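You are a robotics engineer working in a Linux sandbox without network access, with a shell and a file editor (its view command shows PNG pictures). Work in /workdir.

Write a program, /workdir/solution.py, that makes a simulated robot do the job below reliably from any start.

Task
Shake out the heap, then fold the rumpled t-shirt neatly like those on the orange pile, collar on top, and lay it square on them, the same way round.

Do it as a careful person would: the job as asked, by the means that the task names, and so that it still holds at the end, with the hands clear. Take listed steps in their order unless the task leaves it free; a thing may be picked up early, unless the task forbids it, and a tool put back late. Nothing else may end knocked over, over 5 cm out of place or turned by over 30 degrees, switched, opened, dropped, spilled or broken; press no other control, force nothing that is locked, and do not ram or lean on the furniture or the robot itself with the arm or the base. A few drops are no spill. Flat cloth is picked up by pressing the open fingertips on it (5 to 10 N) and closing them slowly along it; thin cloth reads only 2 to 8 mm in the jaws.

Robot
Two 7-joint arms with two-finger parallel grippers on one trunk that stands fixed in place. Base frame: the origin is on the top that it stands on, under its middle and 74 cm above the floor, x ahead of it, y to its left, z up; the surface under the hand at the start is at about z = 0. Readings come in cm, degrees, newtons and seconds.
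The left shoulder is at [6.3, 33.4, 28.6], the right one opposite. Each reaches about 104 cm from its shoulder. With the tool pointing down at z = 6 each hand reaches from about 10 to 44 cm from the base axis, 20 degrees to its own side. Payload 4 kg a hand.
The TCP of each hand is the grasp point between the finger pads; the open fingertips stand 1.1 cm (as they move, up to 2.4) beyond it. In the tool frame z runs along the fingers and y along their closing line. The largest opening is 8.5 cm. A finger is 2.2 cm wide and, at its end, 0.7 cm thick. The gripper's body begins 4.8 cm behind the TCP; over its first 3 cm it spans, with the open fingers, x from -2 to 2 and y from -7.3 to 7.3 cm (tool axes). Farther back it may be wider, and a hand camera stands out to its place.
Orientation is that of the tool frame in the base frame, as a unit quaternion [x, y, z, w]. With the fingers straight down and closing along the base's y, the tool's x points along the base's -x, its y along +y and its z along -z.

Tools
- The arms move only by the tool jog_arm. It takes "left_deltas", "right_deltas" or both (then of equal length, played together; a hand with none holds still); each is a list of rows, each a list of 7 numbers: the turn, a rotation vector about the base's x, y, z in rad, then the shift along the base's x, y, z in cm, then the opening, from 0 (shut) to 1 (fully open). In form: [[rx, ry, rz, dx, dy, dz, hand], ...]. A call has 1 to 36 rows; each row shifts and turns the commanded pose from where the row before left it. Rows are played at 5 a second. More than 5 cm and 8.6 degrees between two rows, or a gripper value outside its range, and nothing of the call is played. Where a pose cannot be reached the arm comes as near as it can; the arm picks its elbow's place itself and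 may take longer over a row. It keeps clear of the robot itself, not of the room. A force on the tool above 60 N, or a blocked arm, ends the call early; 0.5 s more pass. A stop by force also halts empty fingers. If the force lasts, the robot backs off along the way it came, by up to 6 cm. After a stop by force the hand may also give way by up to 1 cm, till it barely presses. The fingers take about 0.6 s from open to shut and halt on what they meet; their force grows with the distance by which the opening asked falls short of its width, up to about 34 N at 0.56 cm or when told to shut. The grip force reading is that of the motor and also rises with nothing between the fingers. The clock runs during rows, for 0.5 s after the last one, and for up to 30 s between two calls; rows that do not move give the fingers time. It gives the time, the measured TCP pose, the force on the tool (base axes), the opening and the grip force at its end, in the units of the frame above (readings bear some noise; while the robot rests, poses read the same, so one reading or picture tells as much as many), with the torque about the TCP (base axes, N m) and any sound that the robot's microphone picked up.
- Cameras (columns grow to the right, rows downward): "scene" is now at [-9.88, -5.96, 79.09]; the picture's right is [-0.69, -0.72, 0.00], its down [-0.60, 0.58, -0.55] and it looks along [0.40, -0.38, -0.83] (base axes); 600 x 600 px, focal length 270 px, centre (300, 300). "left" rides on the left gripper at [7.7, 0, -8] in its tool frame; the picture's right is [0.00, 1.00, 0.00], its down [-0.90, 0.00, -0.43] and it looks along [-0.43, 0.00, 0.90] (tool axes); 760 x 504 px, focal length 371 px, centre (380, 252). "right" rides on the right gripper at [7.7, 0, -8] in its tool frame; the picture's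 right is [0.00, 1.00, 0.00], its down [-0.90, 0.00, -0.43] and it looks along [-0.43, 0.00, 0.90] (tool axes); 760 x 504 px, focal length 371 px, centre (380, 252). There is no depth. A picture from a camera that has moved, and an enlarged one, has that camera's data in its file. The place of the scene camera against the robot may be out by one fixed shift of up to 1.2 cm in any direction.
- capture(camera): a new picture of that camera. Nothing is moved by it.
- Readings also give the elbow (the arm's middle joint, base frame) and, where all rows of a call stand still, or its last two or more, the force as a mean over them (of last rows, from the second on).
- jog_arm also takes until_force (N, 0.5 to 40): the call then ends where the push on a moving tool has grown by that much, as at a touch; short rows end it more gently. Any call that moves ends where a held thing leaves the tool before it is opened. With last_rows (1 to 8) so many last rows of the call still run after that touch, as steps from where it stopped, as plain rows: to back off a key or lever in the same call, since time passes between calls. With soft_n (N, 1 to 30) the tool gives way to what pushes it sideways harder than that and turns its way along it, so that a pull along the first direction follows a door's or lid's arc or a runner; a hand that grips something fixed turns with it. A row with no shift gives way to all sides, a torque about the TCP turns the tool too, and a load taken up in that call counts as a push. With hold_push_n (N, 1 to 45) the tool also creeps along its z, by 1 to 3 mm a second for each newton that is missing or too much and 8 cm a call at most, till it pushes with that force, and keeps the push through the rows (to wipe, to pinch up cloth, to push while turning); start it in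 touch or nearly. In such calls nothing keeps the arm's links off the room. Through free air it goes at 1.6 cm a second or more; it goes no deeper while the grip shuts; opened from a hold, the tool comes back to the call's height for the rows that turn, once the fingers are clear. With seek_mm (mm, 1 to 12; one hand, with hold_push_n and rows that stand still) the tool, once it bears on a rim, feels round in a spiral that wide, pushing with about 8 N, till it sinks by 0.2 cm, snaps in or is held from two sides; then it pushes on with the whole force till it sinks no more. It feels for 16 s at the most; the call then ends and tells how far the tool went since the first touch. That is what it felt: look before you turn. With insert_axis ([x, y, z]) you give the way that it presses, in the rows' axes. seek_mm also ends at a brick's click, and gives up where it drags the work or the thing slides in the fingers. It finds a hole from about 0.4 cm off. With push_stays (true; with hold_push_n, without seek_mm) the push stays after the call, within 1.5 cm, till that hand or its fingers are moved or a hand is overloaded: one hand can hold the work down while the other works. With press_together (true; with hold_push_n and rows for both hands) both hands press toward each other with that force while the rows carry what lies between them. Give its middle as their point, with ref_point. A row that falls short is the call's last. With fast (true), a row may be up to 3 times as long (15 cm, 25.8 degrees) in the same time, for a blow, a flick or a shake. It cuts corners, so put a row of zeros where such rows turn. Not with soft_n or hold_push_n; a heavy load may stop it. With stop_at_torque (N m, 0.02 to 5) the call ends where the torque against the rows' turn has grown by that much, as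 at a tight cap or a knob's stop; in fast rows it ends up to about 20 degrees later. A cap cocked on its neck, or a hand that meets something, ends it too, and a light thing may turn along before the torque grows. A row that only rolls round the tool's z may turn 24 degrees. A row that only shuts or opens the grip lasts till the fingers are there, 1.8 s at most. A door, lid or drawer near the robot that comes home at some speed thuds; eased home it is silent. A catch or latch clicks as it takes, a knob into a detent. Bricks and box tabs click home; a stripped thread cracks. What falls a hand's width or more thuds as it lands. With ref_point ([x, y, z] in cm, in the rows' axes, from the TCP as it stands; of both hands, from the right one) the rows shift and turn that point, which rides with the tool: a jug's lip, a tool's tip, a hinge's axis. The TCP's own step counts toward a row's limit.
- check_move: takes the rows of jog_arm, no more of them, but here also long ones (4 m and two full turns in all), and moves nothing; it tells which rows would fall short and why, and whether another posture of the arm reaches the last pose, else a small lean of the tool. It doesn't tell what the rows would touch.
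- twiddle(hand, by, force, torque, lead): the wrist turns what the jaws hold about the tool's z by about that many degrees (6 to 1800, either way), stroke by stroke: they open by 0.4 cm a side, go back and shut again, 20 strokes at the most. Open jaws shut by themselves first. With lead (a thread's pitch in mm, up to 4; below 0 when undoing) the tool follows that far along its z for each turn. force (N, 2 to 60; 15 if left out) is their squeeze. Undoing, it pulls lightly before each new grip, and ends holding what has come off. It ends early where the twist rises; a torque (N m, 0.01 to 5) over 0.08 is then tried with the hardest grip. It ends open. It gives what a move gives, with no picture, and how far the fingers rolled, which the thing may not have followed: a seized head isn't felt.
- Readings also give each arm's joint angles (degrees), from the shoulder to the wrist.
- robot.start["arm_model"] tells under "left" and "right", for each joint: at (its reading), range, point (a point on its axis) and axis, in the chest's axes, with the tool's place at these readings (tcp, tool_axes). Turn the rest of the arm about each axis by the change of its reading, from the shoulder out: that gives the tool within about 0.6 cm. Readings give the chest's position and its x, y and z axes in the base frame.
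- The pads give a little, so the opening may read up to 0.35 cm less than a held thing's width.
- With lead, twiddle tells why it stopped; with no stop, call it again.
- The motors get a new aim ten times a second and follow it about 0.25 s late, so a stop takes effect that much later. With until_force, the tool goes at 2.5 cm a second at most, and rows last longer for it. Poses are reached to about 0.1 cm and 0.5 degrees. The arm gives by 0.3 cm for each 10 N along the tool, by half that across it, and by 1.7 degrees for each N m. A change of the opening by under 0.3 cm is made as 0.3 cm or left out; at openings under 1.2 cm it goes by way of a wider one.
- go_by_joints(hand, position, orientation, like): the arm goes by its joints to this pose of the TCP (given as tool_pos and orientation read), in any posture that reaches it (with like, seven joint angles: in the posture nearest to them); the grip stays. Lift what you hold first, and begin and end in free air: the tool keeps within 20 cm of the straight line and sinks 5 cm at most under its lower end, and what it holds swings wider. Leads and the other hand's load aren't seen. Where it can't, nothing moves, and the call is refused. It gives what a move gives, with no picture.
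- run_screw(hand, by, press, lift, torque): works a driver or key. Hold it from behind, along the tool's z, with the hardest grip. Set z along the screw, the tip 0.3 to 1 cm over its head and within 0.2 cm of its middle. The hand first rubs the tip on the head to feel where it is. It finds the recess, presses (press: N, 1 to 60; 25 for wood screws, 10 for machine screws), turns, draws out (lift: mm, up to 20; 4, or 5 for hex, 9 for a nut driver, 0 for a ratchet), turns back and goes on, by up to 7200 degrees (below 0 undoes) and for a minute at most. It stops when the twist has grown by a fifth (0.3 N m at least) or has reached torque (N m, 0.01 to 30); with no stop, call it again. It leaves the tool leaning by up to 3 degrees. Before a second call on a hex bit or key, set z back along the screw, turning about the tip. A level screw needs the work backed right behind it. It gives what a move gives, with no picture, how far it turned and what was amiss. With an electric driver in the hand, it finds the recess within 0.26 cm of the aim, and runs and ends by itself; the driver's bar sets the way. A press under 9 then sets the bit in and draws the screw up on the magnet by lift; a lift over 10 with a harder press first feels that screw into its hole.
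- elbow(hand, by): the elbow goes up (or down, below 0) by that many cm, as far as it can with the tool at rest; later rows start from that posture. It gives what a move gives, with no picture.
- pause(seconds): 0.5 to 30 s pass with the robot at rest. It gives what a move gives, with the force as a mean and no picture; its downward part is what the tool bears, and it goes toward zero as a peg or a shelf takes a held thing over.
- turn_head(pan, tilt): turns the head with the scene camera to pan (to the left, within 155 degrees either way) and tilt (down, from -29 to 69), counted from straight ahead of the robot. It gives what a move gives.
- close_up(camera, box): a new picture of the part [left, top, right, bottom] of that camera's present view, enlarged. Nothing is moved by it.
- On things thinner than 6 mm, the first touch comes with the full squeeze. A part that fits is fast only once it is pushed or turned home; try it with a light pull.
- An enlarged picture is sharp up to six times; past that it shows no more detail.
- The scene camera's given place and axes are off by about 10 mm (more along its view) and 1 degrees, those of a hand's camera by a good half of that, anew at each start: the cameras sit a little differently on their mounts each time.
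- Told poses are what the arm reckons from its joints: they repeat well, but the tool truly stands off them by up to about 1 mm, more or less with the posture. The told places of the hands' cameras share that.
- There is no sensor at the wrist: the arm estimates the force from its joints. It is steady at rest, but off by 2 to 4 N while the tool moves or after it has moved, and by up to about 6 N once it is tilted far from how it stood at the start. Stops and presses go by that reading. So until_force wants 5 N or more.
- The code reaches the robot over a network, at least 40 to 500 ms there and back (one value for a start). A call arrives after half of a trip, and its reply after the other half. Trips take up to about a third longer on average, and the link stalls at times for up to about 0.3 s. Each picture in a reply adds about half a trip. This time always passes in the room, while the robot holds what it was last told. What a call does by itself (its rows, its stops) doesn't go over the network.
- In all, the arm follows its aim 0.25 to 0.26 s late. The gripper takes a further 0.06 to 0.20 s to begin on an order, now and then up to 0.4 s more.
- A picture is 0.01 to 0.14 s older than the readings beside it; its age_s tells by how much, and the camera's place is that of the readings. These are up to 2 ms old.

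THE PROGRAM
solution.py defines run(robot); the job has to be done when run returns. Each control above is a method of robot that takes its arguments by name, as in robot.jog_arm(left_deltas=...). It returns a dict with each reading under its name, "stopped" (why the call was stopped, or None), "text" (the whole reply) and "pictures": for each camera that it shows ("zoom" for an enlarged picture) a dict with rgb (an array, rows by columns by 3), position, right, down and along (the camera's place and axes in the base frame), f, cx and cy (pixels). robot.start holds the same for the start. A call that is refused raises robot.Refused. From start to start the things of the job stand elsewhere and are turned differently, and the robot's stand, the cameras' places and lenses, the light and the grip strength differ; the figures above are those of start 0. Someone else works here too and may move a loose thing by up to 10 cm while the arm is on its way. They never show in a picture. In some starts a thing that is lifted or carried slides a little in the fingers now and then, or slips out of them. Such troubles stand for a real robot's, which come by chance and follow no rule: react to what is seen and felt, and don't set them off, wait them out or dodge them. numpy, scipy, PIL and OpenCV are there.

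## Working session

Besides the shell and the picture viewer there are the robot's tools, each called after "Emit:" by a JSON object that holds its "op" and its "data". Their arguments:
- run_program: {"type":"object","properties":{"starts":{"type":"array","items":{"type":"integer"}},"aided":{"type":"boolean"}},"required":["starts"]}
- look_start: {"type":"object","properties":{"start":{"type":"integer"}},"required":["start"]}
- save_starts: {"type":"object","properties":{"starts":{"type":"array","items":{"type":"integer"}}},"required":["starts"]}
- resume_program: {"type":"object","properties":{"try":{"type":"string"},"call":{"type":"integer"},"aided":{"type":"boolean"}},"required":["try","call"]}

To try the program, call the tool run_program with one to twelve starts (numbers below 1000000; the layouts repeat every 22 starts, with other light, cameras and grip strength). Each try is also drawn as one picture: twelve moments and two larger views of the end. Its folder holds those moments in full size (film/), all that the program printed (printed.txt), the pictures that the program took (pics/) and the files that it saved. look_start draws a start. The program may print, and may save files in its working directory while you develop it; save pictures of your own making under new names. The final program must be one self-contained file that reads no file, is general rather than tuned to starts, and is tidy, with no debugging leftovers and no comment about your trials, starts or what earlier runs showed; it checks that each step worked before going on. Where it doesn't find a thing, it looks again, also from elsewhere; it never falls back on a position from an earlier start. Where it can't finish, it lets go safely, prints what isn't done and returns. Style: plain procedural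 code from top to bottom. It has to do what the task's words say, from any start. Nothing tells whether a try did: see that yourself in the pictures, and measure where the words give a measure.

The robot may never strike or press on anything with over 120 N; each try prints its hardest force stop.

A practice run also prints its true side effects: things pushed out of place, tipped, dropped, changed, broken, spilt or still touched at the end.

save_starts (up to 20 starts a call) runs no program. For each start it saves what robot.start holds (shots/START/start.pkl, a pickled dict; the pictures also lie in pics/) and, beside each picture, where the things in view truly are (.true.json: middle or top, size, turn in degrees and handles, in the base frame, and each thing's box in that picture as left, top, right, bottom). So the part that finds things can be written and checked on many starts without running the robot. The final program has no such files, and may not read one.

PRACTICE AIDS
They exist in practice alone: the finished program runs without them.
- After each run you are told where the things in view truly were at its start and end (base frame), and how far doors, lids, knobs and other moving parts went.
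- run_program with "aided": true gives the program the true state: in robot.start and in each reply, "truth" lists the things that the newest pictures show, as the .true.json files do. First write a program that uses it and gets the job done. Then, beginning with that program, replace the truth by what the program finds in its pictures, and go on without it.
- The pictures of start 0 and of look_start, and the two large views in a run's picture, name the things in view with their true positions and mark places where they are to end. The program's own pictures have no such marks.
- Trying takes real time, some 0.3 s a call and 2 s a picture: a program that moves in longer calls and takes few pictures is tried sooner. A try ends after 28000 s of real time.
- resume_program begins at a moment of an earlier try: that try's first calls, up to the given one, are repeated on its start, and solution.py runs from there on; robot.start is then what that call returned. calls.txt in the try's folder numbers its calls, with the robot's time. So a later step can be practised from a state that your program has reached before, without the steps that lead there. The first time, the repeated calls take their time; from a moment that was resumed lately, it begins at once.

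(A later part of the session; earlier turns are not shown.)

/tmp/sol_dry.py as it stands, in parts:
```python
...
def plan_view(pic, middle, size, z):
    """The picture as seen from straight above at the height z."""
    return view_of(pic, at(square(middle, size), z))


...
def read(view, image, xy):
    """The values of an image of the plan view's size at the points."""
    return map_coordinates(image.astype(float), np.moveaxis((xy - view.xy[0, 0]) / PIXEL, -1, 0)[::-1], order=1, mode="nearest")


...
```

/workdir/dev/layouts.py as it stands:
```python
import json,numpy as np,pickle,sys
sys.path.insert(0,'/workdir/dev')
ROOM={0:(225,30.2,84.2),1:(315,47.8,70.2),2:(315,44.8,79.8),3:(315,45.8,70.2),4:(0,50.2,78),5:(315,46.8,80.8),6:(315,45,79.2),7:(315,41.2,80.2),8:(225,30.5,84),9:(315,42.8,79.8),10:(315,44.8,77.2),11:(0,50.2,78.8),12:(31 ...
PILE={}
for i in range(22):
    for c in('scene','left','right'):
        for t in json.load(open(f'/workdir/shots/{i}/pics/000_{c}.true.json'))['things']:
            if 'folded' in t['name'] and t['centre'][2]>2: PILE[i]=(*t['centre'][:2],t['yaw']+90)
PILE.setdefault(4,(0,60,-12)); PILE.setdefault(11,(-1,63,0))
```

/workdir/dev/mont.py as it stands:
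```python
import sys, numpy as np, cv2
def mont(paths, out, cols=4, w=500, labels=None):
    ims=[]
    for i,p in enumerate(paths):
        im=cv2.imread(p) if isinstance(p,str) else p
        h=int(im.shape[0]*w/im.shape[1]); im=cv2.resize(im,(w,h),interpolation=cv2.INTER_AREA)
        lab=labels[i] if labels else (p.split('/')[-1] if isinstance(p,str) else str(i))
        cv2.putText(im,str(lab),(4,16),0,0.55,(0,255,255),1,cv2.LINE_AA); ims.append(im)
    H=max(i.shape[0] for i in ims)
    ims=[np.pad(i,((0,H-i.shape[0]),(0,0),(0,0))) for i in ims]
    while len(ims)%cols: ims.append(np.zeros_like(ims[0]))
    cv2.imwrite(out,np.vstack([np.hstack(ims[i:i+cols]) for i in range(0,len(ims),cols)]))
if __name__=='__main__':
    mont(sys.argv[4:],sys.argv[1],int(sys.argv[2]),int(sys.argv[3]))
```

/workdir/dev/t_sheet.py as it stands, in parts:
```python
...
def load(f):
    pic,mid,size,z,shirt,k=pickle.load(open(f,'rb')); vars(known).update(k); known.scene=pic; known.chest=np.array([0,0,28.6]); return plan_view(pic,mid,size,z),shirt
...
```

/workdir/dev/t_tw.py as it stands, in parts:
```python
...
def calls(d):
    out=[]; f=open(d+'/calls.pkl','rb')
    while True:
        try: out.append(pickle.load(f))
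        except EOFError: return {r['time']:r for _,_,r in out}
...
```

```bash
cd /workdir; cat dev/t_dry.py dev/dry.sh dev/offline.py dev/t_pk.py dev/t_st.py; ls runs | tail -14; ls runs/021_start52 | head -50
```

```text
import os,sys; sys.path.insert(0,'/workdir/dev')
exec(open('/workdir/solution.py').read().replace("open('log.txt','a')","open('/dev/null','a')")); exec(open('/workdir/dev/fakebot.py').read())
from layouts import *
import json,time
V=os.environ.get('V')
def short(a):
    k=a[0]
    return f'spread {a[4]:.0f}' if k=='spread' else f'take {a[2]:.0f}' if k=='take side' else f'Z{a[1]}{a[2][0]} {a[3]} {a[4].round()} {a[-1]}' if k=='first fold' else f'B {a[2]}' if k=='second fold' else ' '.join(map(str,a))
def low():
    if b.low[0]<-1.5: print('LOW',b.low[0],b.low[1],b.low[2][:3],end=' | ')
    if b.short: print('SHORT',b.short,end=' | ')
    b.low=(9,None); b.short=0
snap=dbg=save_state=lambda *a,**k:None
def take_tip(hand,expected):
    travel({hand:viewing_poses(hand,at(expected,0),38,{})[0]}); way=angle(expected-fingertips(OTHER[hand])[:2])
    pinch(plan_strokes({hand: at([expected] * 3, [0, 15, 30])}, way, 30)[1],way)
def watch(middle,size,z): stand_back(at(middle,z),0.4*size); return SimpleNamespace(pic=None)
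take_picture=scene_picture=measure_pile=lambda *a:None
plan_view=lambda *a:SimpleNamespace(pic=None,seen=np.ones(1))
W=SimpleNamespace()
_tfc=take_far_corner
def take_far_corner(view,hand):
    if W.n>5: raise SystemError('no side')
    return _tfc(view,hand)
def shirt_view(v):
    low(); W.n+=1
    if W.n>14: raise SystemError('loop')
    xy=square(known.shirt,90); poly=placed(W.poly,W.frame)
    m=cv2.fillPoly(np.zeros(xy.shape[:2],np.uint8),[np.round((poly-xy[0,0])/PIXEL).astype(np.int32)],1)>0
    return SimpleNamespace(xy=xy,shirt=m,seen=m|True,pic=known.scene,z=0,rim=xy[m&(signed_distance(~m)<1.5*PIXEL)])
def log(*a):
    k=a[0]
    if k=='FAILED':
        W.n+=1; W.fails+=1
        if W.fails>int(os.environ.get('F',2)): print(*a); raise SystemError('failed')
    if k=='trail frame': W.frame=a[1]; W.poly=np.array([[-1,0],[4,-6],[38,-7],[42,0],[38,7],[4,6]]); W.sheet=False
    if k=='spread':
        W.opts[tuple(placed(a[3][None,:2]*[0,15],a[2])[0].round(3))]=a
    if k=='first fold': W.frame=a[4]+W.rng.normal(0,1,3)*[1,1,2]; W.poly=ONCE_FOLDED*[a[1],1]; W.held=a[8]; W.sheet=False
    if k in('places','places spread','places stacking','places stack','  option'):
        if V: print(*a)
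    elif k=='! limit': print('LIM',a[1][0],a[2],end=' | ')
    elif k=='! fold':
        print('B' if len(W.poly)>4 else 'S',a[1],end=' | ')
    elif k in('! move','! straighten','! push','! slack 90') or not str(k).startswith(('[','  ','stretch','trail','!','PINCH','FRAME','TRUTH','apex','shirt area','spread','pile')): print(short(a),end=' | ')
_fo=fold_over
def fold_over(*a):
    _fo(*a); W.poly=STRIP if len(W.poly)>4 else STRIP*[1,.51]
_spread=spread
def spread(tip):
    W.opts={}; _spread(tip); a=W.opts[tuple(known.shirt.round(3))]
    print(f'spread {a[1]:.0f}+{a[4]:.0f} sw{a[5]} {a[6][0]}{a[7][0]}',end=' | ')
    W.sheet=True; W.frame,W.side=a[2],a[3][1]; W.hem=SIGNS[tip]*(1 if MODE<2 else -1); W.poly=SHEET*[W.hem,W.side]
def fitted_sides(view):
    return [(placed(SHEET_GRIPS*[W.hem,W.side],W.frame),W.frame[2]+angle(np.array([31*W.hem,18*W.side])))] if W.sheet else []
def find_face(pic,z,w,near): return 1,near
def stretch(most): return min(most,38) if most<50 else 53
def printed(v,b): return b&False
def face(*a): pass
def dev_again():
    DEV.shirt=dict(top_z=0,corners=0)
    if os.environ.get("PAT"): pat([8,0]); pat([-8,0]); low()
    return False
known.pile_face=None
def look_down(target,size,z,hands=HANDS,distance=42,f=look_down): f(target,size,z,hands,distance); return SimpleNamespace(pic=None)
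def facing_side(h,s): return -W.held
def check_stack(f): low(); print('DONE',end=' ')
def survey():
    known.room=np.array(ROOM[i%22],float); known.pile=np.array(PILE[i],float); known.pile_size=np.array([23,21.]); known.pile_top=4.1
    known.scene={k:np.array(v) for k,v in b.start['pictures']['scene'].items()}
    if i==4: known.pile=np.array([0.1,54.8,-22])
    if abs(wrap(known.pile[2]-known.room[0]))>90: known.pile[2]+=180
    return []
def find_pile_and_heap(p):
    travel({h:viewing_poses(h,at([35,15*SIGNS[h]],0),42,{})[0] for h in HANDS[:1]})
    W.frame=np.r_[[np.array(t['centre'][:2]) for t in json.load(open(f'/workdir/shots/{i}/pics/000_scene.true.json'))['things'] if 'club' in t['name']][0],0]
    W.poly=10*unit(np.arange(0,360,30)); known.shirt=W.frame[:2]
def disk(name):
    f0=globals()[name].__wrapped__
    def f(*a):
        p=f'/tmp/cache/{i}_{name}_{"_".join(map(str,a))}.pkl'
        if not os.path.exists(p): pickle.dump(f0(*a),open(p,'wb'))
        return pickle.load(open(p,'rb'))
    f.cache_clear=lambda:None; globals()[name]=f
os.makedirs('/tmp/cache',exist_ok=True)
_travel=travel
def travel(*o):
    try: _travel(*o)
    except Failed:
        pickle.dump(({k:v for k,v in vars(known).items() if k!='robot'},o),open(f'/tmp/stuck{i}.pkl','wb')); raise
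_sr=safe_rows
def safe_rows(rows):
    try: return _sr(rows)
    except Failed:
        for h in rows:
            r,j=foreseen_room(h,joints_now(h),rows); balls=arm_shape(h,rows[h],j[:,0])[0]
            if os.environ.get('T'): print('\nSAFE',h,r[0],room_clearance(balls),'\n',j[:4,0],'\n',rows[h][:4],(np.minimum(*wall_distances(balls))-RADII)[1])
        raise
for n in('first_fold_places','spread_places'): disk(n)
_pc=plan_carry
def plan_carry(starts,ends,outward=None,slack=15):
    c,p=_pc(starts,ends,outward,slack)
    if c>float(os.environ.get('C',1e9)):
        print('\n  carry',round(c),[f.name for f in _tb.extract_stack()][-5:-1])
        for h in p:
            r=clearance(h,p[h],other_shape(h,p)); r0=clearance(h,p[h])
            for q,a,a0 in zip(p[h],r,r0): print('     ',h,q.round()[:6],round(a,1),round(a0,1))
    return c,p
for a in sys.argv[1:]:
    i,MODE=map(int,a.split('.')); W.n=W.fails=0; W.rng=np.random.default_rng(i*4+MODE); W.sheet=False; W.held=1 if MODE%2==0 else -1
    for f in list(globals().values()):
        if hasattr(f,'cache_clear'): f.cache_clear()
    b=Bot(i); t=time.time(); print(a,end=': ')
    try: _run(b)
    except Exception: print('    EXC',_tb.format_exc().strip().split('\n')[-1],[(f.name,f.lineno) for f in _tb.extract_tb(sys.exc_info()[2])][-3:])
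    print('cpu',round(time.time()-t,1),'sim',b.r['time'],'resets',b.resets,flush=True)
#!/bin/bash
# dry.sh "A LIST" "B LIST": two dry runs side by side
cd /workdir; export OMP_NUM_THREADS=1; cp solution.py /tmp/sol_dry.py
(timeout ${TO:-570} python3 dev/t_dry.py $1 > /tmp/a.txt 2>&1) & timeout ${TO:-570} python3 dev/t_dry.py $2 > /tmp/b.txt 2>&1; wait
cat /tmp/a.txt /tmp/b.txt | grep -v -e ^cpu -e EXC.Sys | sed "s/The shirt lies.*//; s/'//g; s/Trying again.*//; s/Starting over.*//; s/  */ /g" | tr '\n' ' ' | sed 's/\([0-9]*\.[0-3]: \)/\n\1/g' | cut -c1-420
import sys,glob,time,pickle; sys.path.insert(0,'/workdir/dev')
from layouts import ROOM,PILE
exec(''.join(open(f).read() for f in sorted(glob.glob('/workdir/src/*.py'))))
np.set_printoptions(precision=1,suppress=True,linewidth=200)
log=dbg=keep=snap=lambda *a,**k:None
STACK=1
def fake(i):
    s=pickle.load(open(f'/workdir/shots/{i}/start.pkl','rb')); begin(SimpleNamespace(start=s)); known.room=np.array(ROOM[i%22],float); known.scene={k:np.array(v) for k,v in s["pictures"]["scene"].items()}; return s
exec(open('/workdir/dev/t_sheet.py').read().split("if __name__")[0])
import re
ims=[];labs=[]; known.misses=0
for run in sys.argv[1:]:
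  for d in sorted(glob.glob(f'/workdir/runs/{run}_start*')):
    n=0; L=open(d+'/log.txt').read().split('\n'); pin=None; new=False; st=''
    for i,l in enumerate(L):
        m=re.match(r'\[(\d+) ',l); n=int(m[1]) if m else n
        if l.startswith('! strip'): new=True; st=l; j=i; pin=None
        if l.startswith('PINCH') and new and pin is None: pin=l[6:]
        if l.startswith('FRAME packet') and new:
            new=False; fr=np.array(l.split('[')[1][:-1].split(),float)
            v,shirt=load(f'{d}/view_{n:03d}_packet.pkl')
            im=sample(v.pic['rgb'],project(v.pic,at(placed(square((0,0),36,0.12)[...,::-1]*[-1,-1],fr),1)))
            ims.append(im[...,::-1].copy()); labs.append(f"{run[1:]}/{d.split('start')[-1]} {pin}")
            ls=[re.findall(r'([LR])\[([^\]]*)\] y(\S+) l(\S+) w([\d.]+)',x) for x in L[j:i] if x.startswith('[') and 'jog' in x]
            ls=[x for x in ls if len(x)==2 and all(0<float(h[4])<1.5 for h in x)]
            def desc(x): return ' '.join(f"{h[0]}{within(np.array(h[1].split(),float),fr).round(1)} y{wrap(2*(float(h[2])-fr[2]))/2:.0f} l{(np.array(h[3].split(','),float)@unit(fr[2]+np.array([0,90])).T).round()}" for h in x)
            print(run,d.split('start')[-1],pin,desc(ls[0]),'=>',desc(ls[-1]))
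mont(ims,'/workdir/view/m.png',7,270,labs)
exec(open('/workdir/dev/t_sheet.py').read().split("if __name__")[0])
import re
ims=[];labs=[]; known.misses=0
for run in sys.argv[1:]:
  for d in sorted(glob.glob(f'/workdir/runs/{run}_start*')):
    n=0; L=open(d+'/log.txt').read().split('\n'); done=False
    if run=='020' and d.split('start')[-1] in('3','4','11'): continue
    pf=sorted(glob.glob(d+'/view_*_pile.pkl'))
    for i,l in enumerate(L):
        m=re.match(r'\[(\d+) ',l); n=int(m[1]) if m else n
        if l.startswith('! done') and not done:
            done=True
            v,_=load(pf[0]); pface=face(v.pic,v.z,known.pile)
            v,shirt=load(f'{d}/view_{n:03d}_endclose.pkl'); T=eval(L[i+1][6:]) if L[i+1].startswith('TRUTH') else []
            lk,fr=find_face(v.pic,v.z,pface,known.pile)
            P=[t for t in T if t['name'].startswith('folded')]; s=''
            if P:
                p=max(P,key=lambda t:t['centre'][2]); f=np.array([*p['centre'][:2],known.pile[2]+wrap(4*(p['yaw']-known.pile[2]))/4])
                c=within(np.array(shirt['corners']),f); s=f"pile err {within(f,known.pile)} {f[2]-known.pile[2]:.0f} x[{c[:,0].min()+12.2:.1f} {c[:,0].max()-12.2:.1f}] y[{c[:,1].min()+10.75:.1f} {c[:,1].max()-10.75:.1f}] size {length(c[0]-c[1]):.1f} {length(c[1]-c[2]):.1f} turn {wrap(4*angle(c[0]-c[1]))/4:.0f} neck {within(np.array(shirt['neck']),f)} top {shirt['top_z']}"
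            name=run[1:]+'/'+d.split('start')[-1]
            print(name,l[7:],'| vs pile',round(100*lk),within(fr,known.pile),fr[2]-known.pile[2],'|',s)
            im=sample(v.pic['rgb'],project(v.pic,at(placed(square((0,0),36,0.12)[...,::-1]*[-1,-1],known.pile),5.5)))
            cv2.rectangle(im,(int(150-10.75/.12),int(150-12.2/.12)),(int(150+10.75/.12),int(150+12.2/.12)),(0,255,0),1)
            ims.append(im[...,::-1].copy()); labs.append(name+l[l.index('beyond')+6:])
print(T[:2])
mont(ims,'/workdir/view/m.png',7,270,labs)
020_start4
020_start8
021_start47
021_start48
021_start50
021_start51
021_start52
021_start55
021_start56
021_start57
021_start58
021_start59
021_start62
021_start64
calls.pkl
calls.txt
dbg_014_pile.png
dbg_016_shirt.png
dbg_026_apex.png
dbg_026_shirt.png
dbg_037_tip.png
dbg_052_hang.png
dbg_056_sheet.png
dbg_056_shirt.png
dbg_070_front.png
dbg_075_zhang.png
dbg_082_shirt.png
dbg_082_z.png
dbg_089_shirt.png
dbg_089_strip.png
dbg_098_packet.png
dbg_105_over.png
dbg_107_down.png
dbg_110_endclose.png
dbg_122_apex.png
dbg_122_shirt.png
dbg_133_tip.png
dbg_148_hang.png
dbg_152_sheet.png
dbg_152_shirt.png
dbg_162_front.png
dbg_166_zhang.png
dbg_171_shirt.png
dbg_171_z.png
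dbg_173_sheet.png
dbg_173_shirt.png
dbg_173_z.png
dbg_183_front.png
dbg_187_zhang.png
film
film.png
front_070.pkl
front_162.pkl
front_183.pkl
log.txt
pics
printed.txt
solution.py
view_014_pile.pkl
view_016_shirt.pkl
view_026_apex.pkl
view_026_shirt.pkl
view_037_tip.pkl
view_056_sheet.pkl
```

```bash
cd /workdir; ls runs/021_start52/pics | head -40; head -30 runs/021_start52/log.txt | cut -c1-260; cat dev/t_sheet.py | head -30; python3 dev/sum.py 021 2>/dev/null | cut -c1-700 | head -60
```

```text
000_left.json
000_left.png
000_right.json
000_right.png
000_scene.json
000_scene.png
002_left.json
002_left.png
003_right.json
003_right.png
006_scene.json
006_scene.png
008_left.json
008_left.png
009_right.json
009_right.png
012_scene.json
012_scene.png
015_right.json
015_right.png
018_right.json
018_right.png
021_zoom.json
021_zoom.png
036_zoom.json
036_zoom.png
051_left.json
051_left.png
069_zoom.json
069_zoom.png
074_zoom.json
074_zoom.png
090_scene.json
090_scene.png
091_zoom.json
091_zoom.png
097_zoom.json
097_zoom.png
104_scene.json
104_scene.png
[1 jog_arm12 t=3.8 wall=4/5] L[ 21.5 -24.4  34.4] y-92 l-10,-17 w8.51 F[ 1.8  1.4 -1.2] R[ 42.  -56.7  35.7] y-107 l-10,0 w8.51 F[-0.8  0.6 -0.2]  
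      own [[37.9, -52.5, 0.2], [34.1, -59.4, 0.1], [23.7, -52.8, 0.1], [41.6, -58.7, 0.3]] neck [22.0, -61.5, 0.2] open 0.17 top 12.8
[2 capture {'camera': 'left'}]
[3 capture {'camera': 'right'}]
[4 turn_head0 t=6.7 wall=2/11] L[ 21.5 -24.4  34.4] y-92 l-10,-17 w8.51 F[ 1.1  1.4 -1.2] R[ 42.  -56.7  35.7] y-107 l-10,0 w8.51 F[-0.6  0.6 -0.5]  
[5 capture {'camera': 'scene'}]
[6 jog_arm11 t=10.9 wall=4/18] L[ 16.8 -17.4  33.5] y-21 l-17,-10 w8.51 F[-0.4 -0.7  0.1] R[ 37.6 -39.   33.6] y-20 l-17,-10 w8.51 F[-1.1 -1.  -0.7]  
[7 capture {'camera': 'left'}]
[8 capture {'camera': 'right'}]
[9 turn_head0 t=14.0 wall=2/22] L[ 16.8 -17.4  33.5] y-21 l-17,-10 w8.51 F[-0.8 -0.9  0.4] R[ 37.6 -39.   33.6] y-20 l-17,-10 w8.51 F[-1.3 -0.5 -0.8]  
[10 capture {'camera': 'scene'}]
[11 jog_arm7 t=23.1 wall=7/55] R[ 42.6 -53.4  35.1] y-74 l-17,-10 w8.51 F[-1.1  1.9 -0.7]  
[12 capture {'camera': 'right'}]
[13 jog_arm6 t=30.2 wall=6/79] R[ 50.1 -26.3  37.3] y-100 l0,0 w8.51 F[-1.8 -0.2  1.4]  
[14 capture {'camera': 'right'}]
! pile at [ 55.1 -24.6 201.8] [24.7 22.2] 92 0.6
[15 jog_arm10 t=38.1 wall=7/94] L[34.1 22.7 22.1] y-20 l0,0 w3.56 F[ 0.3  0.4 -1.2] R[ 43.5 -46.7  21.9] y-100 l0,0 w3.53 F[-2.   0.6  0.7]  
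[16 close_up {'camera': 'scene', 'box': [259, 110, 535, 385]}]
pile 54 [-0.7  2.5] 27.0
shirt area 313.75
[17 jog_arm17 t=43.7 wall=6/103] R[ 34.8 -58.7  19.6] y30 l-17,-10 w4.4 F[-0.1  1.8  1.2]  
[18 jog_arm4 t=50.8 wall=115/218] R[ 34.8 -58.7   9.1] y30 l-17,-10 w0.39 F[-0.9 -0.1  1.5]  
      own [[37.9, -52.5, 0.2], [34.1, -59.4, 0.1], [23.7, -52.8, 0.1], [41.6, -58.7, 0.3]] neck [22.0, -61.5, 0.2] open 0.17 top 10.9
trail frame [ 47.8 -60.9 120. ]
[19 jog_arm2 t=52.5 wall=36/254] R[ 36.9 -59.   18.5] y30 l-17,-10 w0.39 F[-0.7  0.1 -0.9]  
      own [[37.9, -52.6, 0.2], [34.2, -59.4, 0.2], [23.6, -53.1, 0.1], [41.6, -58.7, 0.3]] neck [22.4, -62.3, 0.2] open 0.16 top 18.6
[20 jog_arm7 t=55.2 wall=46/301] R[ 47.8 -59.6  44.4] y30 l-0,-30 w0.39 F[-0.1  1.2 -2.1]  
      own [[46.8, -56.9, 16.7], [51.5, -61.7, 23.0], [41.1, -65.8, 17.9], [52.1, -54.9, 13.5]] neck [46.3, -70.2, 20.5] open 0.12 top 44.1
[21 jog_arm12 t=62.3 wall=95/396] R[ 47.7 -59.6  44.3] y30 l-0,-30 w0.39 F[-0.7 -0.6 -0.3]  
      own [[46.6, -57.1, 16.6], [51.3, -61.8, 22.8], [40.9, -65.8, 17.8], [51.9, -55.1, 13.3]] neck [46.2, -70.1, 20.5] open 0.11 top 44.0
exec(open('/workdir/dev/offline.py').read())
from mont import mont
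def load(f):
    pic,mid,size,z,shirt,k=pickle.load(open(f,'rb')); vars(known).update(k); known.scene=pic; known.chest=np.array([0,0,28.6]); return plan_view(pic,mid,size,z),shirt
def show(v,shirt,lines=(),pts=()):
    im=cv2.resize(v.rgb,None,fx=2,fy=2); px=lambda p:np.round((np.asarray(p)[...,:2]-v.xy[0,0])/PIXEL*2).astype(np.int32)
    im[cv2.resize((~v.seen).astype(np.uint8),None,fx=2,fy=2)>0]//=2
    for l,c in lines: cv2.polylines(im,[px(l)],True,c,2)
    for p,c in pts: cv2.circle(im,tuple(px(p).tolist()),6,c,-1)
    lab=[('0123N'[i],px(c)) for i,c in enumerate(shirt['own_corners']+[shirt['neck']])] if shirt else []
    for t,p in lab: cv2.circle(im,tuple(p.tolist()),4,(0,0,255),-1)
    im=np.ascontiguousarray(np.rot90(im[::-1],1)); n=len(im)
    for t,(u,w) in lab: cv2.putText(im,t,(int(n-1-w),int(n-1-u)),0,0.8,(0,255,255),2)
    return im[...,::-1].copy()
if __name__=='__main__':
    ims=[];labs=[]
    _fit=fit_sheet
    def fit_sheet(v):
        global F; F=_fit(v); return F
    for f in sys.argv[2:]:
        v,shirt=load(f); v=shirt_view(v); name=f.split('start')[-1].replace('/view_',' ')[:-4]
        if not v.shirt.any(): continue
        s=measure_strip(v)
        if s:
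            print(name,vars(s),is_neat(s)); ims.append(show(v,shirt,[(placed([[0,0],[0,46]],e),(0,255,0)) for e in s.edges.values()]+[(placed([[-10,46.8],[10,46.8]],s.frame),(255,255,0)),(placed([[-10,s.hem],[10,s.hem]],s.frame),(255,255,0))])); labs.append(name); continue
        sides=list(free_sides(v)); e,frame,fold=F
        edge=between(np.vstack([OUTLINE,OUTLINE[:1]]),10)
        lines=[(placed(folded_over(edge,fold),frame),(0,255,0))]+[([g,g+7*unit(o)],(255,255,255)) for gs,o in sides for g in gs]
        ims.append(show(v,shirt,lines,[(g,c) for gs,o in sides for g,c in zip(gs,((255,0,0),(255,255,0)))])); labs.append(f'{name} {e:.2f}')
    mont(ims,sys.argv[1],6,330,labs)
47 (6968s) 13:! pile at [ 34.7 40.9 316. ] [23. 21.3] 92 4.0 P[.43] P[.36] st51.9/2.8 53:sheet 0.9 take 14.1 P[.48,.36] st43.1/3.7 65:Z -1 left 200 75:! open True [-1.6 -1.1] -2.0 [15.5 1.5] [25.4 35.9] 43.3 0.0 True 75:! fold 9 P[.31,.29] 83:! strip [19. 20.6] wide 21.0 len 45.8 shoulders [44.1 45.2] 83:! fold 71 86:! limit right 0.6 P[.36,.31] 87:F an arm would come too n@ follow 90:! strip [18.5 21.8] wide 22.3 len 44.6 shoulders [43.4 44.4] 90:! fold 487 93:! limit right 0.4 P[.19,.48] 98:! pile 99 [0. 0.] 0.0 100:! packet [23.8 23.2] 84 45 [-3.7 15.2] -26.0 100:F the shirt is not folded@ retried P[.36] P[.31] st40.3/9.3 126:sheet 2.09 126:! guess 1 take 15.3 P[.43,.36] st45.4/5.9 140:Z 
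48 (7275s) 13:! pile at [ -0. 55. 336.8] [22.7 20.7] 92 4.4 25:! pile 100 [0. 0.] 0.0 25:! push 53 left [ -0. 55. 336.8] -> [20.2 46.4] [-14.9 61.4 1.9 -23.2 18.4 -7.9 8.5] [ 7.6 51.7 2. -23.2 27.6 -11.8 8.5] 31:! pile 100 [-0.3 0.7] 5.0 33:! push 5 left [ 20. 47.3 341.8] -> [-0. 55.] [ 35.4 43.2 2.4 161.8 -7.2 -6. 8.5] [ 13.1 51.8 2.5 161.8 -21.5 -1.4 8.5] 39:! slid 98 [ -0. 55. 341.8] [ -0.9 52.1 353.8] 39:! push 420 right [ -0.9 52.1 353.8] -> [-0. 55.] [-6.6 37.7 2.4 83.8 8.5 4.1 8.5] [-5.1 43.2 2.4 83.8 9. 9.1 8.5] 41:! straighten 42:out of reach, approached as far as the arm 44:out of reach, approached as far as the arm 44:! to rest 48:F no clear way for the ha@ push_pile P[.31] P[.39]
50 (4718s) 13:! pile at [ 38.2 43.4 288.4] [22.5 20.6] 92 3.8 P[.36] P[.4] st51.8/3.8 53:sheet 1.16 53:! guess 0 take inf P[.32] P[.36] st57.0/3.9 82:sheet 0.49 take 39.7 P[.4,.24] st42.9/6.0 94:Z 1 right 108 103:! open True [0.1 1.3] 2.0 [11.7 1.5] [27.2 34.6] 45.4 0.0 False 103:F the first fold is not n@ fold_and_stack 105:sheet 1.5 105:! open True [0.1 1.2] 2.0 [11.7 1.7] [27.2 34.8] 45.4 0.0 False take 17.6 P[.4,.32] st40.5/4.0 115:out of reach, approached as far as the arm 118:Z 1 left 150 128:sheet 0.76 take 19.9 P[.32,.32] st40.5/4.4 139:Z 1 right 128 140:! limit left 0.0 148:! open True [ 1. -0.4] 3.0 [16.3 4.4] [25.8 33.7] 44.0 0.0 True 148:! fold 8 P[.4,.36] 155:! strip [18.8 19.5]
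51 (6833s) 12:! pile at [ 39.1 45.9 330.3] [22.9 20.6] 92 3.8 P[.65] P[.72] P[.14] 46:F the shirt's tip was not@hang_by_side P[.47] P[.32] st54.6/2.7 82:sheet 0.9 take 41.9 P[.36,.5] st40.7/3.7 95:Z -1 right 219 109:! open True [-0.3 0.7] -8.0 [15.5 4.2] [23.7 35.8] 40.3 0.0 False 109:F the first fold is not n@ fold_and_stack 111:sheet 2.35 111:! open True [-0.3 0.7] -8.0 [15.5 4.2] [23.5 35.7] 40.1 0.0 False take inf P[.22] P[.29] st51.7/3.2 141:sheet 1.08 take 42.8 P[.29,.0] 146:F the fingers did not shu@hang_by_side 148:sheet 1.15 148:! guess 1 take 32.4 P[.36,.36] st43.2/3.5 162:Z -1 right 220 173:! open True [-0.9 -1.5] -4.0 [11. 2.1] [25.7 33. ] 44.7 0.0 False 173:F the first fold is n
52 (6226s) 14:! pile at [ 55.1 -24.6 201.8] [24.7 22.2] 92 0.6 26:! pile 98 [-1.9 2.3] -2.0 P[.39] P[.28] st54.3/3.6 56:sheet 2.32 56:! guess 1 take 51.2 P[.36,.17] st43.0/3.7 70:Z -1 left 191 82:! open True [ 0. -0.4] -1.0 [14.4 0.5] [26.6 35.8] 45.3 0.0 True 82:! fold 8 P[.28,.2] 89:! pile 88 [ 3. -0.2] -13.0 89:! strip [20.9 21.5] wide 22.0 len 46.3 shoulders [44.6 44.8] 89:! fold 12 P[.39,.39] 96:! pile 99 [ 3. -1.6] -1.0 98:! packet [23.5 22.7] 93 91 [ 0.2 -0.8] -2.0 98:! move 8 P[.73,.76] 110:! done 88 [-0.2 -0.5] 1.0 beyond 5.1 110:F the shirt does not lie @ fold_and_stack P[.36] P[.28] P[.36] st57.1/3.8 149:stopped in row 18 (right hand): the f 149:F a hand was held up with@ shake_ou
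55 (6326s) 12:! pile at [ -1.4 62.2 355.2] [22.9 20.8] 92 4.0 23:! pile 99 [0. 0.] 0.0 23:! push 3 left [ -1.4 62.2 355.2] -> [23.8 55.6] [-17.1 66.3 1.8 -4.8 5. -0.4 8.5] [10.6 59. 1.8 -4.8 10. -0.8 8.5] 29:! pile 99 [-0.3 1.7] 3.0 31:! push 14 left [ 23.4 57.5 358.2] -> [-1.4 62.2] [ 39.3 54.6 1.8 178.2 -5. 0.2 8.5] [ 12. 59.7 1.8 178.2 -10. 0.3 8.5] 37:! slid 99 [ -1.4 62.3 358.2] [ -0.9 61.6 362.2] P[.32] P[.68] st49.3/4.9 64:! limit left 0.2 67:sheet 0.74 67:! slack 90 inf take inf P[.6] P[.6] P[.6] P[.56] st49.5/3.3 98:! limit left 1.8 102:sheet 1.43 102:! guess 0 take inf P[.36] P[.24] st54.5/4.0 131:sheet 0.73 take 103.7 P[.52,.36] st37.9/4.7 142:Z 1 right 480 149:out of reach, appro
56 (6539s) 13:! pile at [ 37.7 37.3 315. ] [23.3 20.3] 92 4.6 P[.4] P[.35] st54.4/5.9 54:sheet 1.38 54:! guess 0 take inf P[.19] P[.29] st57.2/2.9 84:sheet 0.92 84:! guess 0 take inf P[.32] P[.64] 99:SLIP 99:F the shirt slipped from @ spread P[.19] P[.32] st57.1/2.7 137:sheet 1.22 take 65.5 P[.45,.35] st37.8/4.2 148:Z 1 right 143 150:! limit left 0.0 157:! open True [3.3 1.6] 5.0 [6.7 2. ] [25.2 32.6] 41.8 0.0 False 157:F the first fold is not n@ fold_and_stack 159:sheet 2.14 159:! open True [3.3 1.7] 5.0 [6.7 1.8] [25. 32.8] 41.6 0.0 False take 21.3 P[.24,.32] st40.6/3.4 173:Z -1 right 258 182:! open True [1.2 0.3] -3.0 [15.4 2.6] [26.7 35.5] 46.4 0.0 True 182:! fold 8 P[.32,.19] 189:! stri
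57 (3529s) 12:! pile at [ 42.3 43.4 326.3] [23. 20.8] 92 4.2 P[.56] P[.32] P[.32] st54.4/3.2 56:sheet 0.9 take 10.5 P[.56,.49] st40.5/2.9 68:Z -1 right 144 73:stopped in row 23 (right hand): the f 73:F a hand was held up with@ fold_and_stack 76:sheet 0.93 take 11.2 P[.32,.28] st42.9/6.6 88:Z 1 right 89 97:! open True [ 1.4 -1.1] 3.0 [15.8 1.2] [27.4 34.6] 46.5 0.0 True 97:! fold 18 P[.32,.32] 104:! strip [17.9 21.9] wide 21.7 len 48.9 shoulders [47.3 47.2] 104:! fold 16 P[.63,.59] 111:! pile 99 [0. 0.] 0.0 113:! packet [24.4 21.5] 94 96 [ 1. -0.] -1.0 113:! move 20 P[.84,.84] 125:! done 98 [-0.8 -0.5] -2.0 beyond 2.0 125:! SUCCESS
58 (6419s) 12:! pile at [ 55.4 -20.4 225. ] [22.6 20.7] 93 3.6 P[.67] P[.43] P[.32] st54.1/3.6 58:sheet 1.5 58:! guess 1 take 49.0 P[.41,.32] st43.1/4.1 72:Z -1 right 196 81:sheet 0.79 take 26.2 P[.35,.03] 86:F the fingers did not shu@hang_by_side 88:sheet 0.8 take 28.1 P[.35,.09] 95:sheet 0.91 take 27.4 P[.35,.09] 100:F the fingers did not shu@ hang_by_side 102:sheet 1.14 take 31.6 P[.41,.35] st43.2/4.6 114:Z -1 right 113 123:! open True [-0.6 -2.3] -1.0 [17.2 1.5] [22.9 38.5] 47.1 0.0 False 123:F the first fold is not n@ fold_and_stack 125:sheet 1.0 take 27.7 P[.41,.32] st40.3/6.2 136:Z -1 right 197 145:sheet 0.53 take 23.4 P[.49,.2] st43.2/3.7 158:Z -1 right 114 167:! open True [-0.3 -1.3
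59 (5989s) 12:! pile at [ 39.4 40.8 323.1] [22.8 20.6] 92 4.2 P[.0] 29:F the fingers did not shu@hang_by_side P[.45] P[.48] st51.8/3.0 59:sheet 1.44 59:! guess 0 take inf P[.28] 73:F the shirt's tip was not@hang_by_side P[.48] P[.25] st56.7/4.5 109:sheet 1.02 109:! guess 1 take 9.8 P[.48,.0] 114:F the fingers did not shu@ hang_by_side 116:sheet 1.19 116:! guess 0 take inf P[.31] P[.39] st57.1/2.0 147:sheet 0.6 take 11.2 P[.59,.31] st40.4/4.9 158:Z 1 right 115 167:! open True [ 1.7 -0.4] 4.0 [6.2 2.1] [26.1 32.6] 44.4 0.0 False 167:F the first fold is not n@ fold_and_stack 169:sheet 2.15 169:! open True [ 1.7 -0.5] 4.0 [6.4 2.2] [26.2 32.6] 44.4 0.0 False take 15.5 P[.36,.31] st42.8/5.7 181:Z
62 (3098s) 12:! pile at [ 47.7 -26.4 226. ] [22.8 20.8] 93 4.0 P[.27] P[.27] st54.4/2.8 53:sheet 0.88 take 11.9 P[.47,.31] st40.4/4.2 66:Z -1 right 163 75:! open True [ 0.1 -1.6] -0.0 [15.4 3. ] [24.7 35.2] 45.2 0.0 True 75:! fold 9 P[.27,.27] 85:! strip [19.4 20.2] wide 20.7 len 47.1 shoulders [45.5 47.1] 85:! fold 18 P[.55,.62] 92:! pile 100 [0. 0.] 0.0 94:! packet [24.1 21.7] 93 86 [ 0.8 -1.5] 1.0 94:! move 24 P[.86,.82] 106:! done 95 [-1. 0.3] -1.0 beyond 2.1 106:! SUCCESS
64 (5919s) 12:! pile at [ 40.6 44.4 321.3] [22.8 20.5] 92 4.0 P[.15] P[.36] st57.1/4.0 53:sheet 1.02 take 9.3 P[.48,.41] st35.1/4.8 62:Z 1 right 76 71:! open True [1.7 2.7] 1.0 [20.5 2.5] [23.1 28.2] 33.8 0.0 False 71:F the first fold is not n@ fold_and_stack 73:sheet 3.22 73:! open True [1.7 2.7] 1.0 [20.6 2.5] [23.3 27.9] 33.7 0.0 False take inf P[.32] P[.44] st46.8/3.3 99:sheet 2.99 99:! guess 1 take 10.3 P[.68,.36] st40.3/4.6 110:Z -1 right 123 119:! open True [ 0.5 -0.5] -1.0 [10.8 4.3] [24.9 28.4] 42.3 0.0 False 121:sheet 2.14 121:! open True [ 0.5 -0.5] -1.0 [11. 4.7] [24.6 28.8] 42.0 0.0 False take inf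 P[.24] P[.36] st57.2/2.7 149:sheet 0.67 take 11.6 P[.41,.44] st43.0/4.4 162:Z -1 r
```

```bash
cd /workdir; cat > dev/t_height.py <<'E'
exec(open('/workdir/dev/offline.py').read())
import json,os
from PIL import Image
class Replay:
    class Refused(Exception): pass
    def __init__(s,d):
        i=int(d.split('start')[-1]); s.d=d
        s.calls=[]; f=open(d+'/calls.pkl','rb')
        for _ in range(14): s.calls.append(pickle.load(f))
        s.pics=sorted(glob.glob(d+'/pics/*.png'))
        s.start=pickle.load(open(f'/workdir/shots/{i%22}/start.pkl','rb'))
        s.start=dict(s.start,pictures={p.split('_')[-1][:-4]:s.pic(p) for p in s.pics[:3]}); s.pics=s.pics[3:]
    def pic(s,p):
        j=json.load(open(p[:-4]+'.json')); return j
E
python3 - <<'E'
import json,pickle
print(open('/workdir/runs/021_start52/pics/015_right.json').read()[:600])
s=pickle.load(open('/workdir/shots/8/start.pkl','rb')); print({k:(v if k!='rgb' else v.shape) for k,v in s['pictures']['left'].items()})
import os; print(sorted(map(int,os.listdir('/workdir/shots'))))
E
python3 - <<'E'
from PIL import Image
ims=[Image.open(f'/workdir/runs/021_start52/pics/{n}.png').convert('RGB') for n in '000_scene 000_left 000_right 002_left 003_right 006_scene 008_left 009_right 012_scene 015_right 018_right'.split()]
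W=Image.new('RGB',(4*450,3*330))
for k,im in enumerate(ims):
    im.thumbnail((450,330)); W.paste(im,(k%4*450,k//4*330))
W.save('/workdir/view/m.png')
E
```

```text
{"position": [47.38, -59.36, 43.35], "right": [-0.907, -0.2557, 0.3347], "down": [-0.1393, 0.932, 0.3344], "along": [-0.3974, 0.2566, -0.881], "f": 370.6, "cx": 380.0, "cy": 252.0, "age_s": 0.067}
{'position': array([37.36, -8.62, 38.6 ]), 'right': array([-5.0e-04,  1.0e+00,  1.8e-03]), 'down': array([ 9.028e-01, -3.000e-04,  4.302e-01]), 'along': array([ 0.4302,  0.0018, -0.9028]), 'f': 370.6, 'cx': 380.0, 'cy': 252.0, 'age_s': 0.046, 'rgb': (504, 760, 3)}
[0, 1, 2, 3, 4, 5, 6, 7, 8, 9, 10, 11, 12, 13, 14, 15, 16, 17, 18, 19, 20, 21, 22, 23]
```

View /workdir/view/m.png

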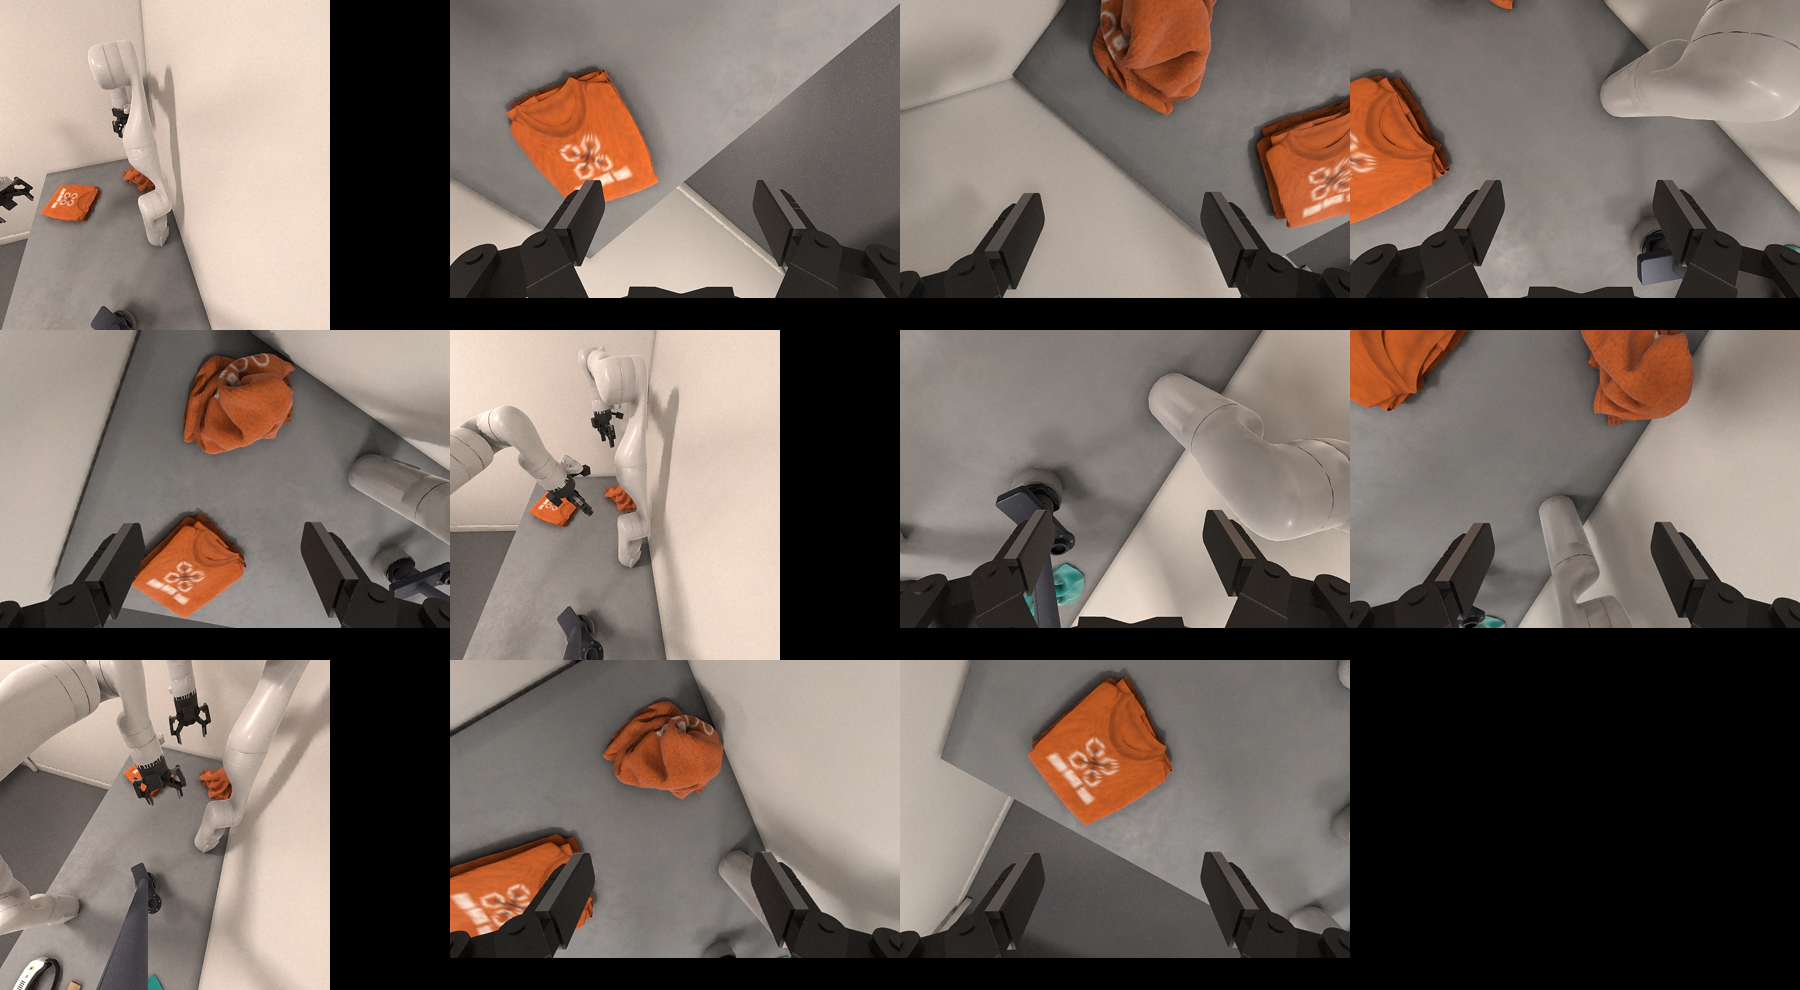

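```bash
cd /workdir; cat dev/layouts.py | cut -c1-1500; cat > /tmp/t1.py <<'E'
exec(open('/workdir/dev/offline.py').read())
import json
from PIL import Image
from mont import mont
ims=[];labs=[]
for n in '000_scene 000_left 000_right 002_left 003_right 015_right 018_right 021_zoom'.split():
    p=f'/workdir/runs/021_start52/pics/{n}'
    pic={k:np.array(v) for k,v in json.load(open(p+'.json')).items()}; pic['rgb']=np.array(Image.open(p+'.png').convert('RGB')); pic['robot']=np.zeros(pic['rgb'].shape[:2],bool)
    v=plan_view(pic,(54,-25),50,4.1); ims.append(v.rgb[...,::-1].copy()); labs.append(n)
mont(ims,'/workdir/view/m.png',4,300,labs)
E
python3 /tmp/t1.py; grep -m2 TRUTH runs/021_start52/log.txt | cut -c1-1500
```

```text
import json,numpy as np,pickle,sys
sys.path.insert(0,'/workdir/dev')
ROOM={0:(225,30.2,84.2),1:(315,47.8,70.2),2:(315,44.8,79.8),3:(315,45.8,70.2),4:(0,50.2,78),5:(315,46.8,80.8),6:(315,45,79.2),7:(315,41.2,80.2),8:(225,30.5,84),9:(315,42.8,79.8),10:(315,44.8,77.2),11:(0,50.2,78.8),12:(315,45.8,70.2),13:(315,44.8,79.8),14:(225,30.2,84.2),15:(315,44.2,78.8),16:(315,44.8,79.8),17:(315,45.2,75.2),18:(225,30,84.2),19:(315,45.2,79.8),20:(315,45,80.2),21:(315,45.2,79.2)}
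PILE={}
for i in range(22):
    for c in('scene','left','right'):
        for t in json.load(open(f'/workdir/shots/{i}/pics/000_{c}.true.json'))['things']:
            if 'folded' in t['name'] and t['centre'][2]>2: PILE[i]=(*t['centre'][:2],t['yaw']+90)
PILE.setdefault(4,(0,60,-12)); PILE.setdefault(11,(-1,63,0))
TRUTH [{'name': 'orange club t-shirt', 'centre': [20.6, -15.9, 1.4], 'corners': [[34.8, -14.1, 1.7], [18.0, -1.6, 1.5], [6.2, -17.7, 2.9], [20.6, -31.7, 0.4]], 'top_z': 5.7, 'own_corners': [[17.8, -28.6, 1.8], [10.1, -22.4, 2.0], [22.4, -19.0, 1.6], [28.4, -17.9, 1.1]], 'lies_open': 0.27, 'neck': [16.2, -20.6, 3.1]}, {'name': 'folded orange t-shirt', 'centre': [52.0, -25.5, 3.1], 'size': [21.5, 24.4, 2.1], 'yaw': 98.0, 'tilt': 0, 'foot_top_z': [2.1, 4.1]}, {'name': 'folded orange t-shirt', 'centre': [54.5, -28.2, 1.0], 'size': [21.5, 24.4, 2.1], 'yaw': 102.0, 'tilt': 0, 'foot_top_z': [-0.2, 2.2]}]
TRUTH [{'name': 'orange club t-shirt', 'centre': [51.1, -25.8, 4.9], 'corners': [[58.8, -14.0, 1.3], [36.3, -16.2, 5.5], [39.3, -39.1, 3.4], [62.4, -34.1, 2.6]], 'top_z': 7.7, 'own_corners': [[38.6, -36.9, 5.2], [36.9, -18.1, 4.9], [46.8, -28.5, 5.6], [52.9, -33.8, 5.1]], 'lies_open': 0.3, 'neck': [41.2, -26.3, 5.2]}, {'name': 'folded orange t-shirt', 'centre': [45.6, -25.9, 3.1], 'size': [21.5, 24.4, 2.1], 'yaw': 97.0, 'tilt': 0, 'foot_top_z': [2.1, 4.1]}, {'name': 'folded orange t-shirt', 'centre': [48.9, -28.8, 1.0], 'size': [21.5, 24.4, 2.1], 'yaw': 102.0, 'tilt': 0, 'foot_top_z': [-0.2, 2.2]}]
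```

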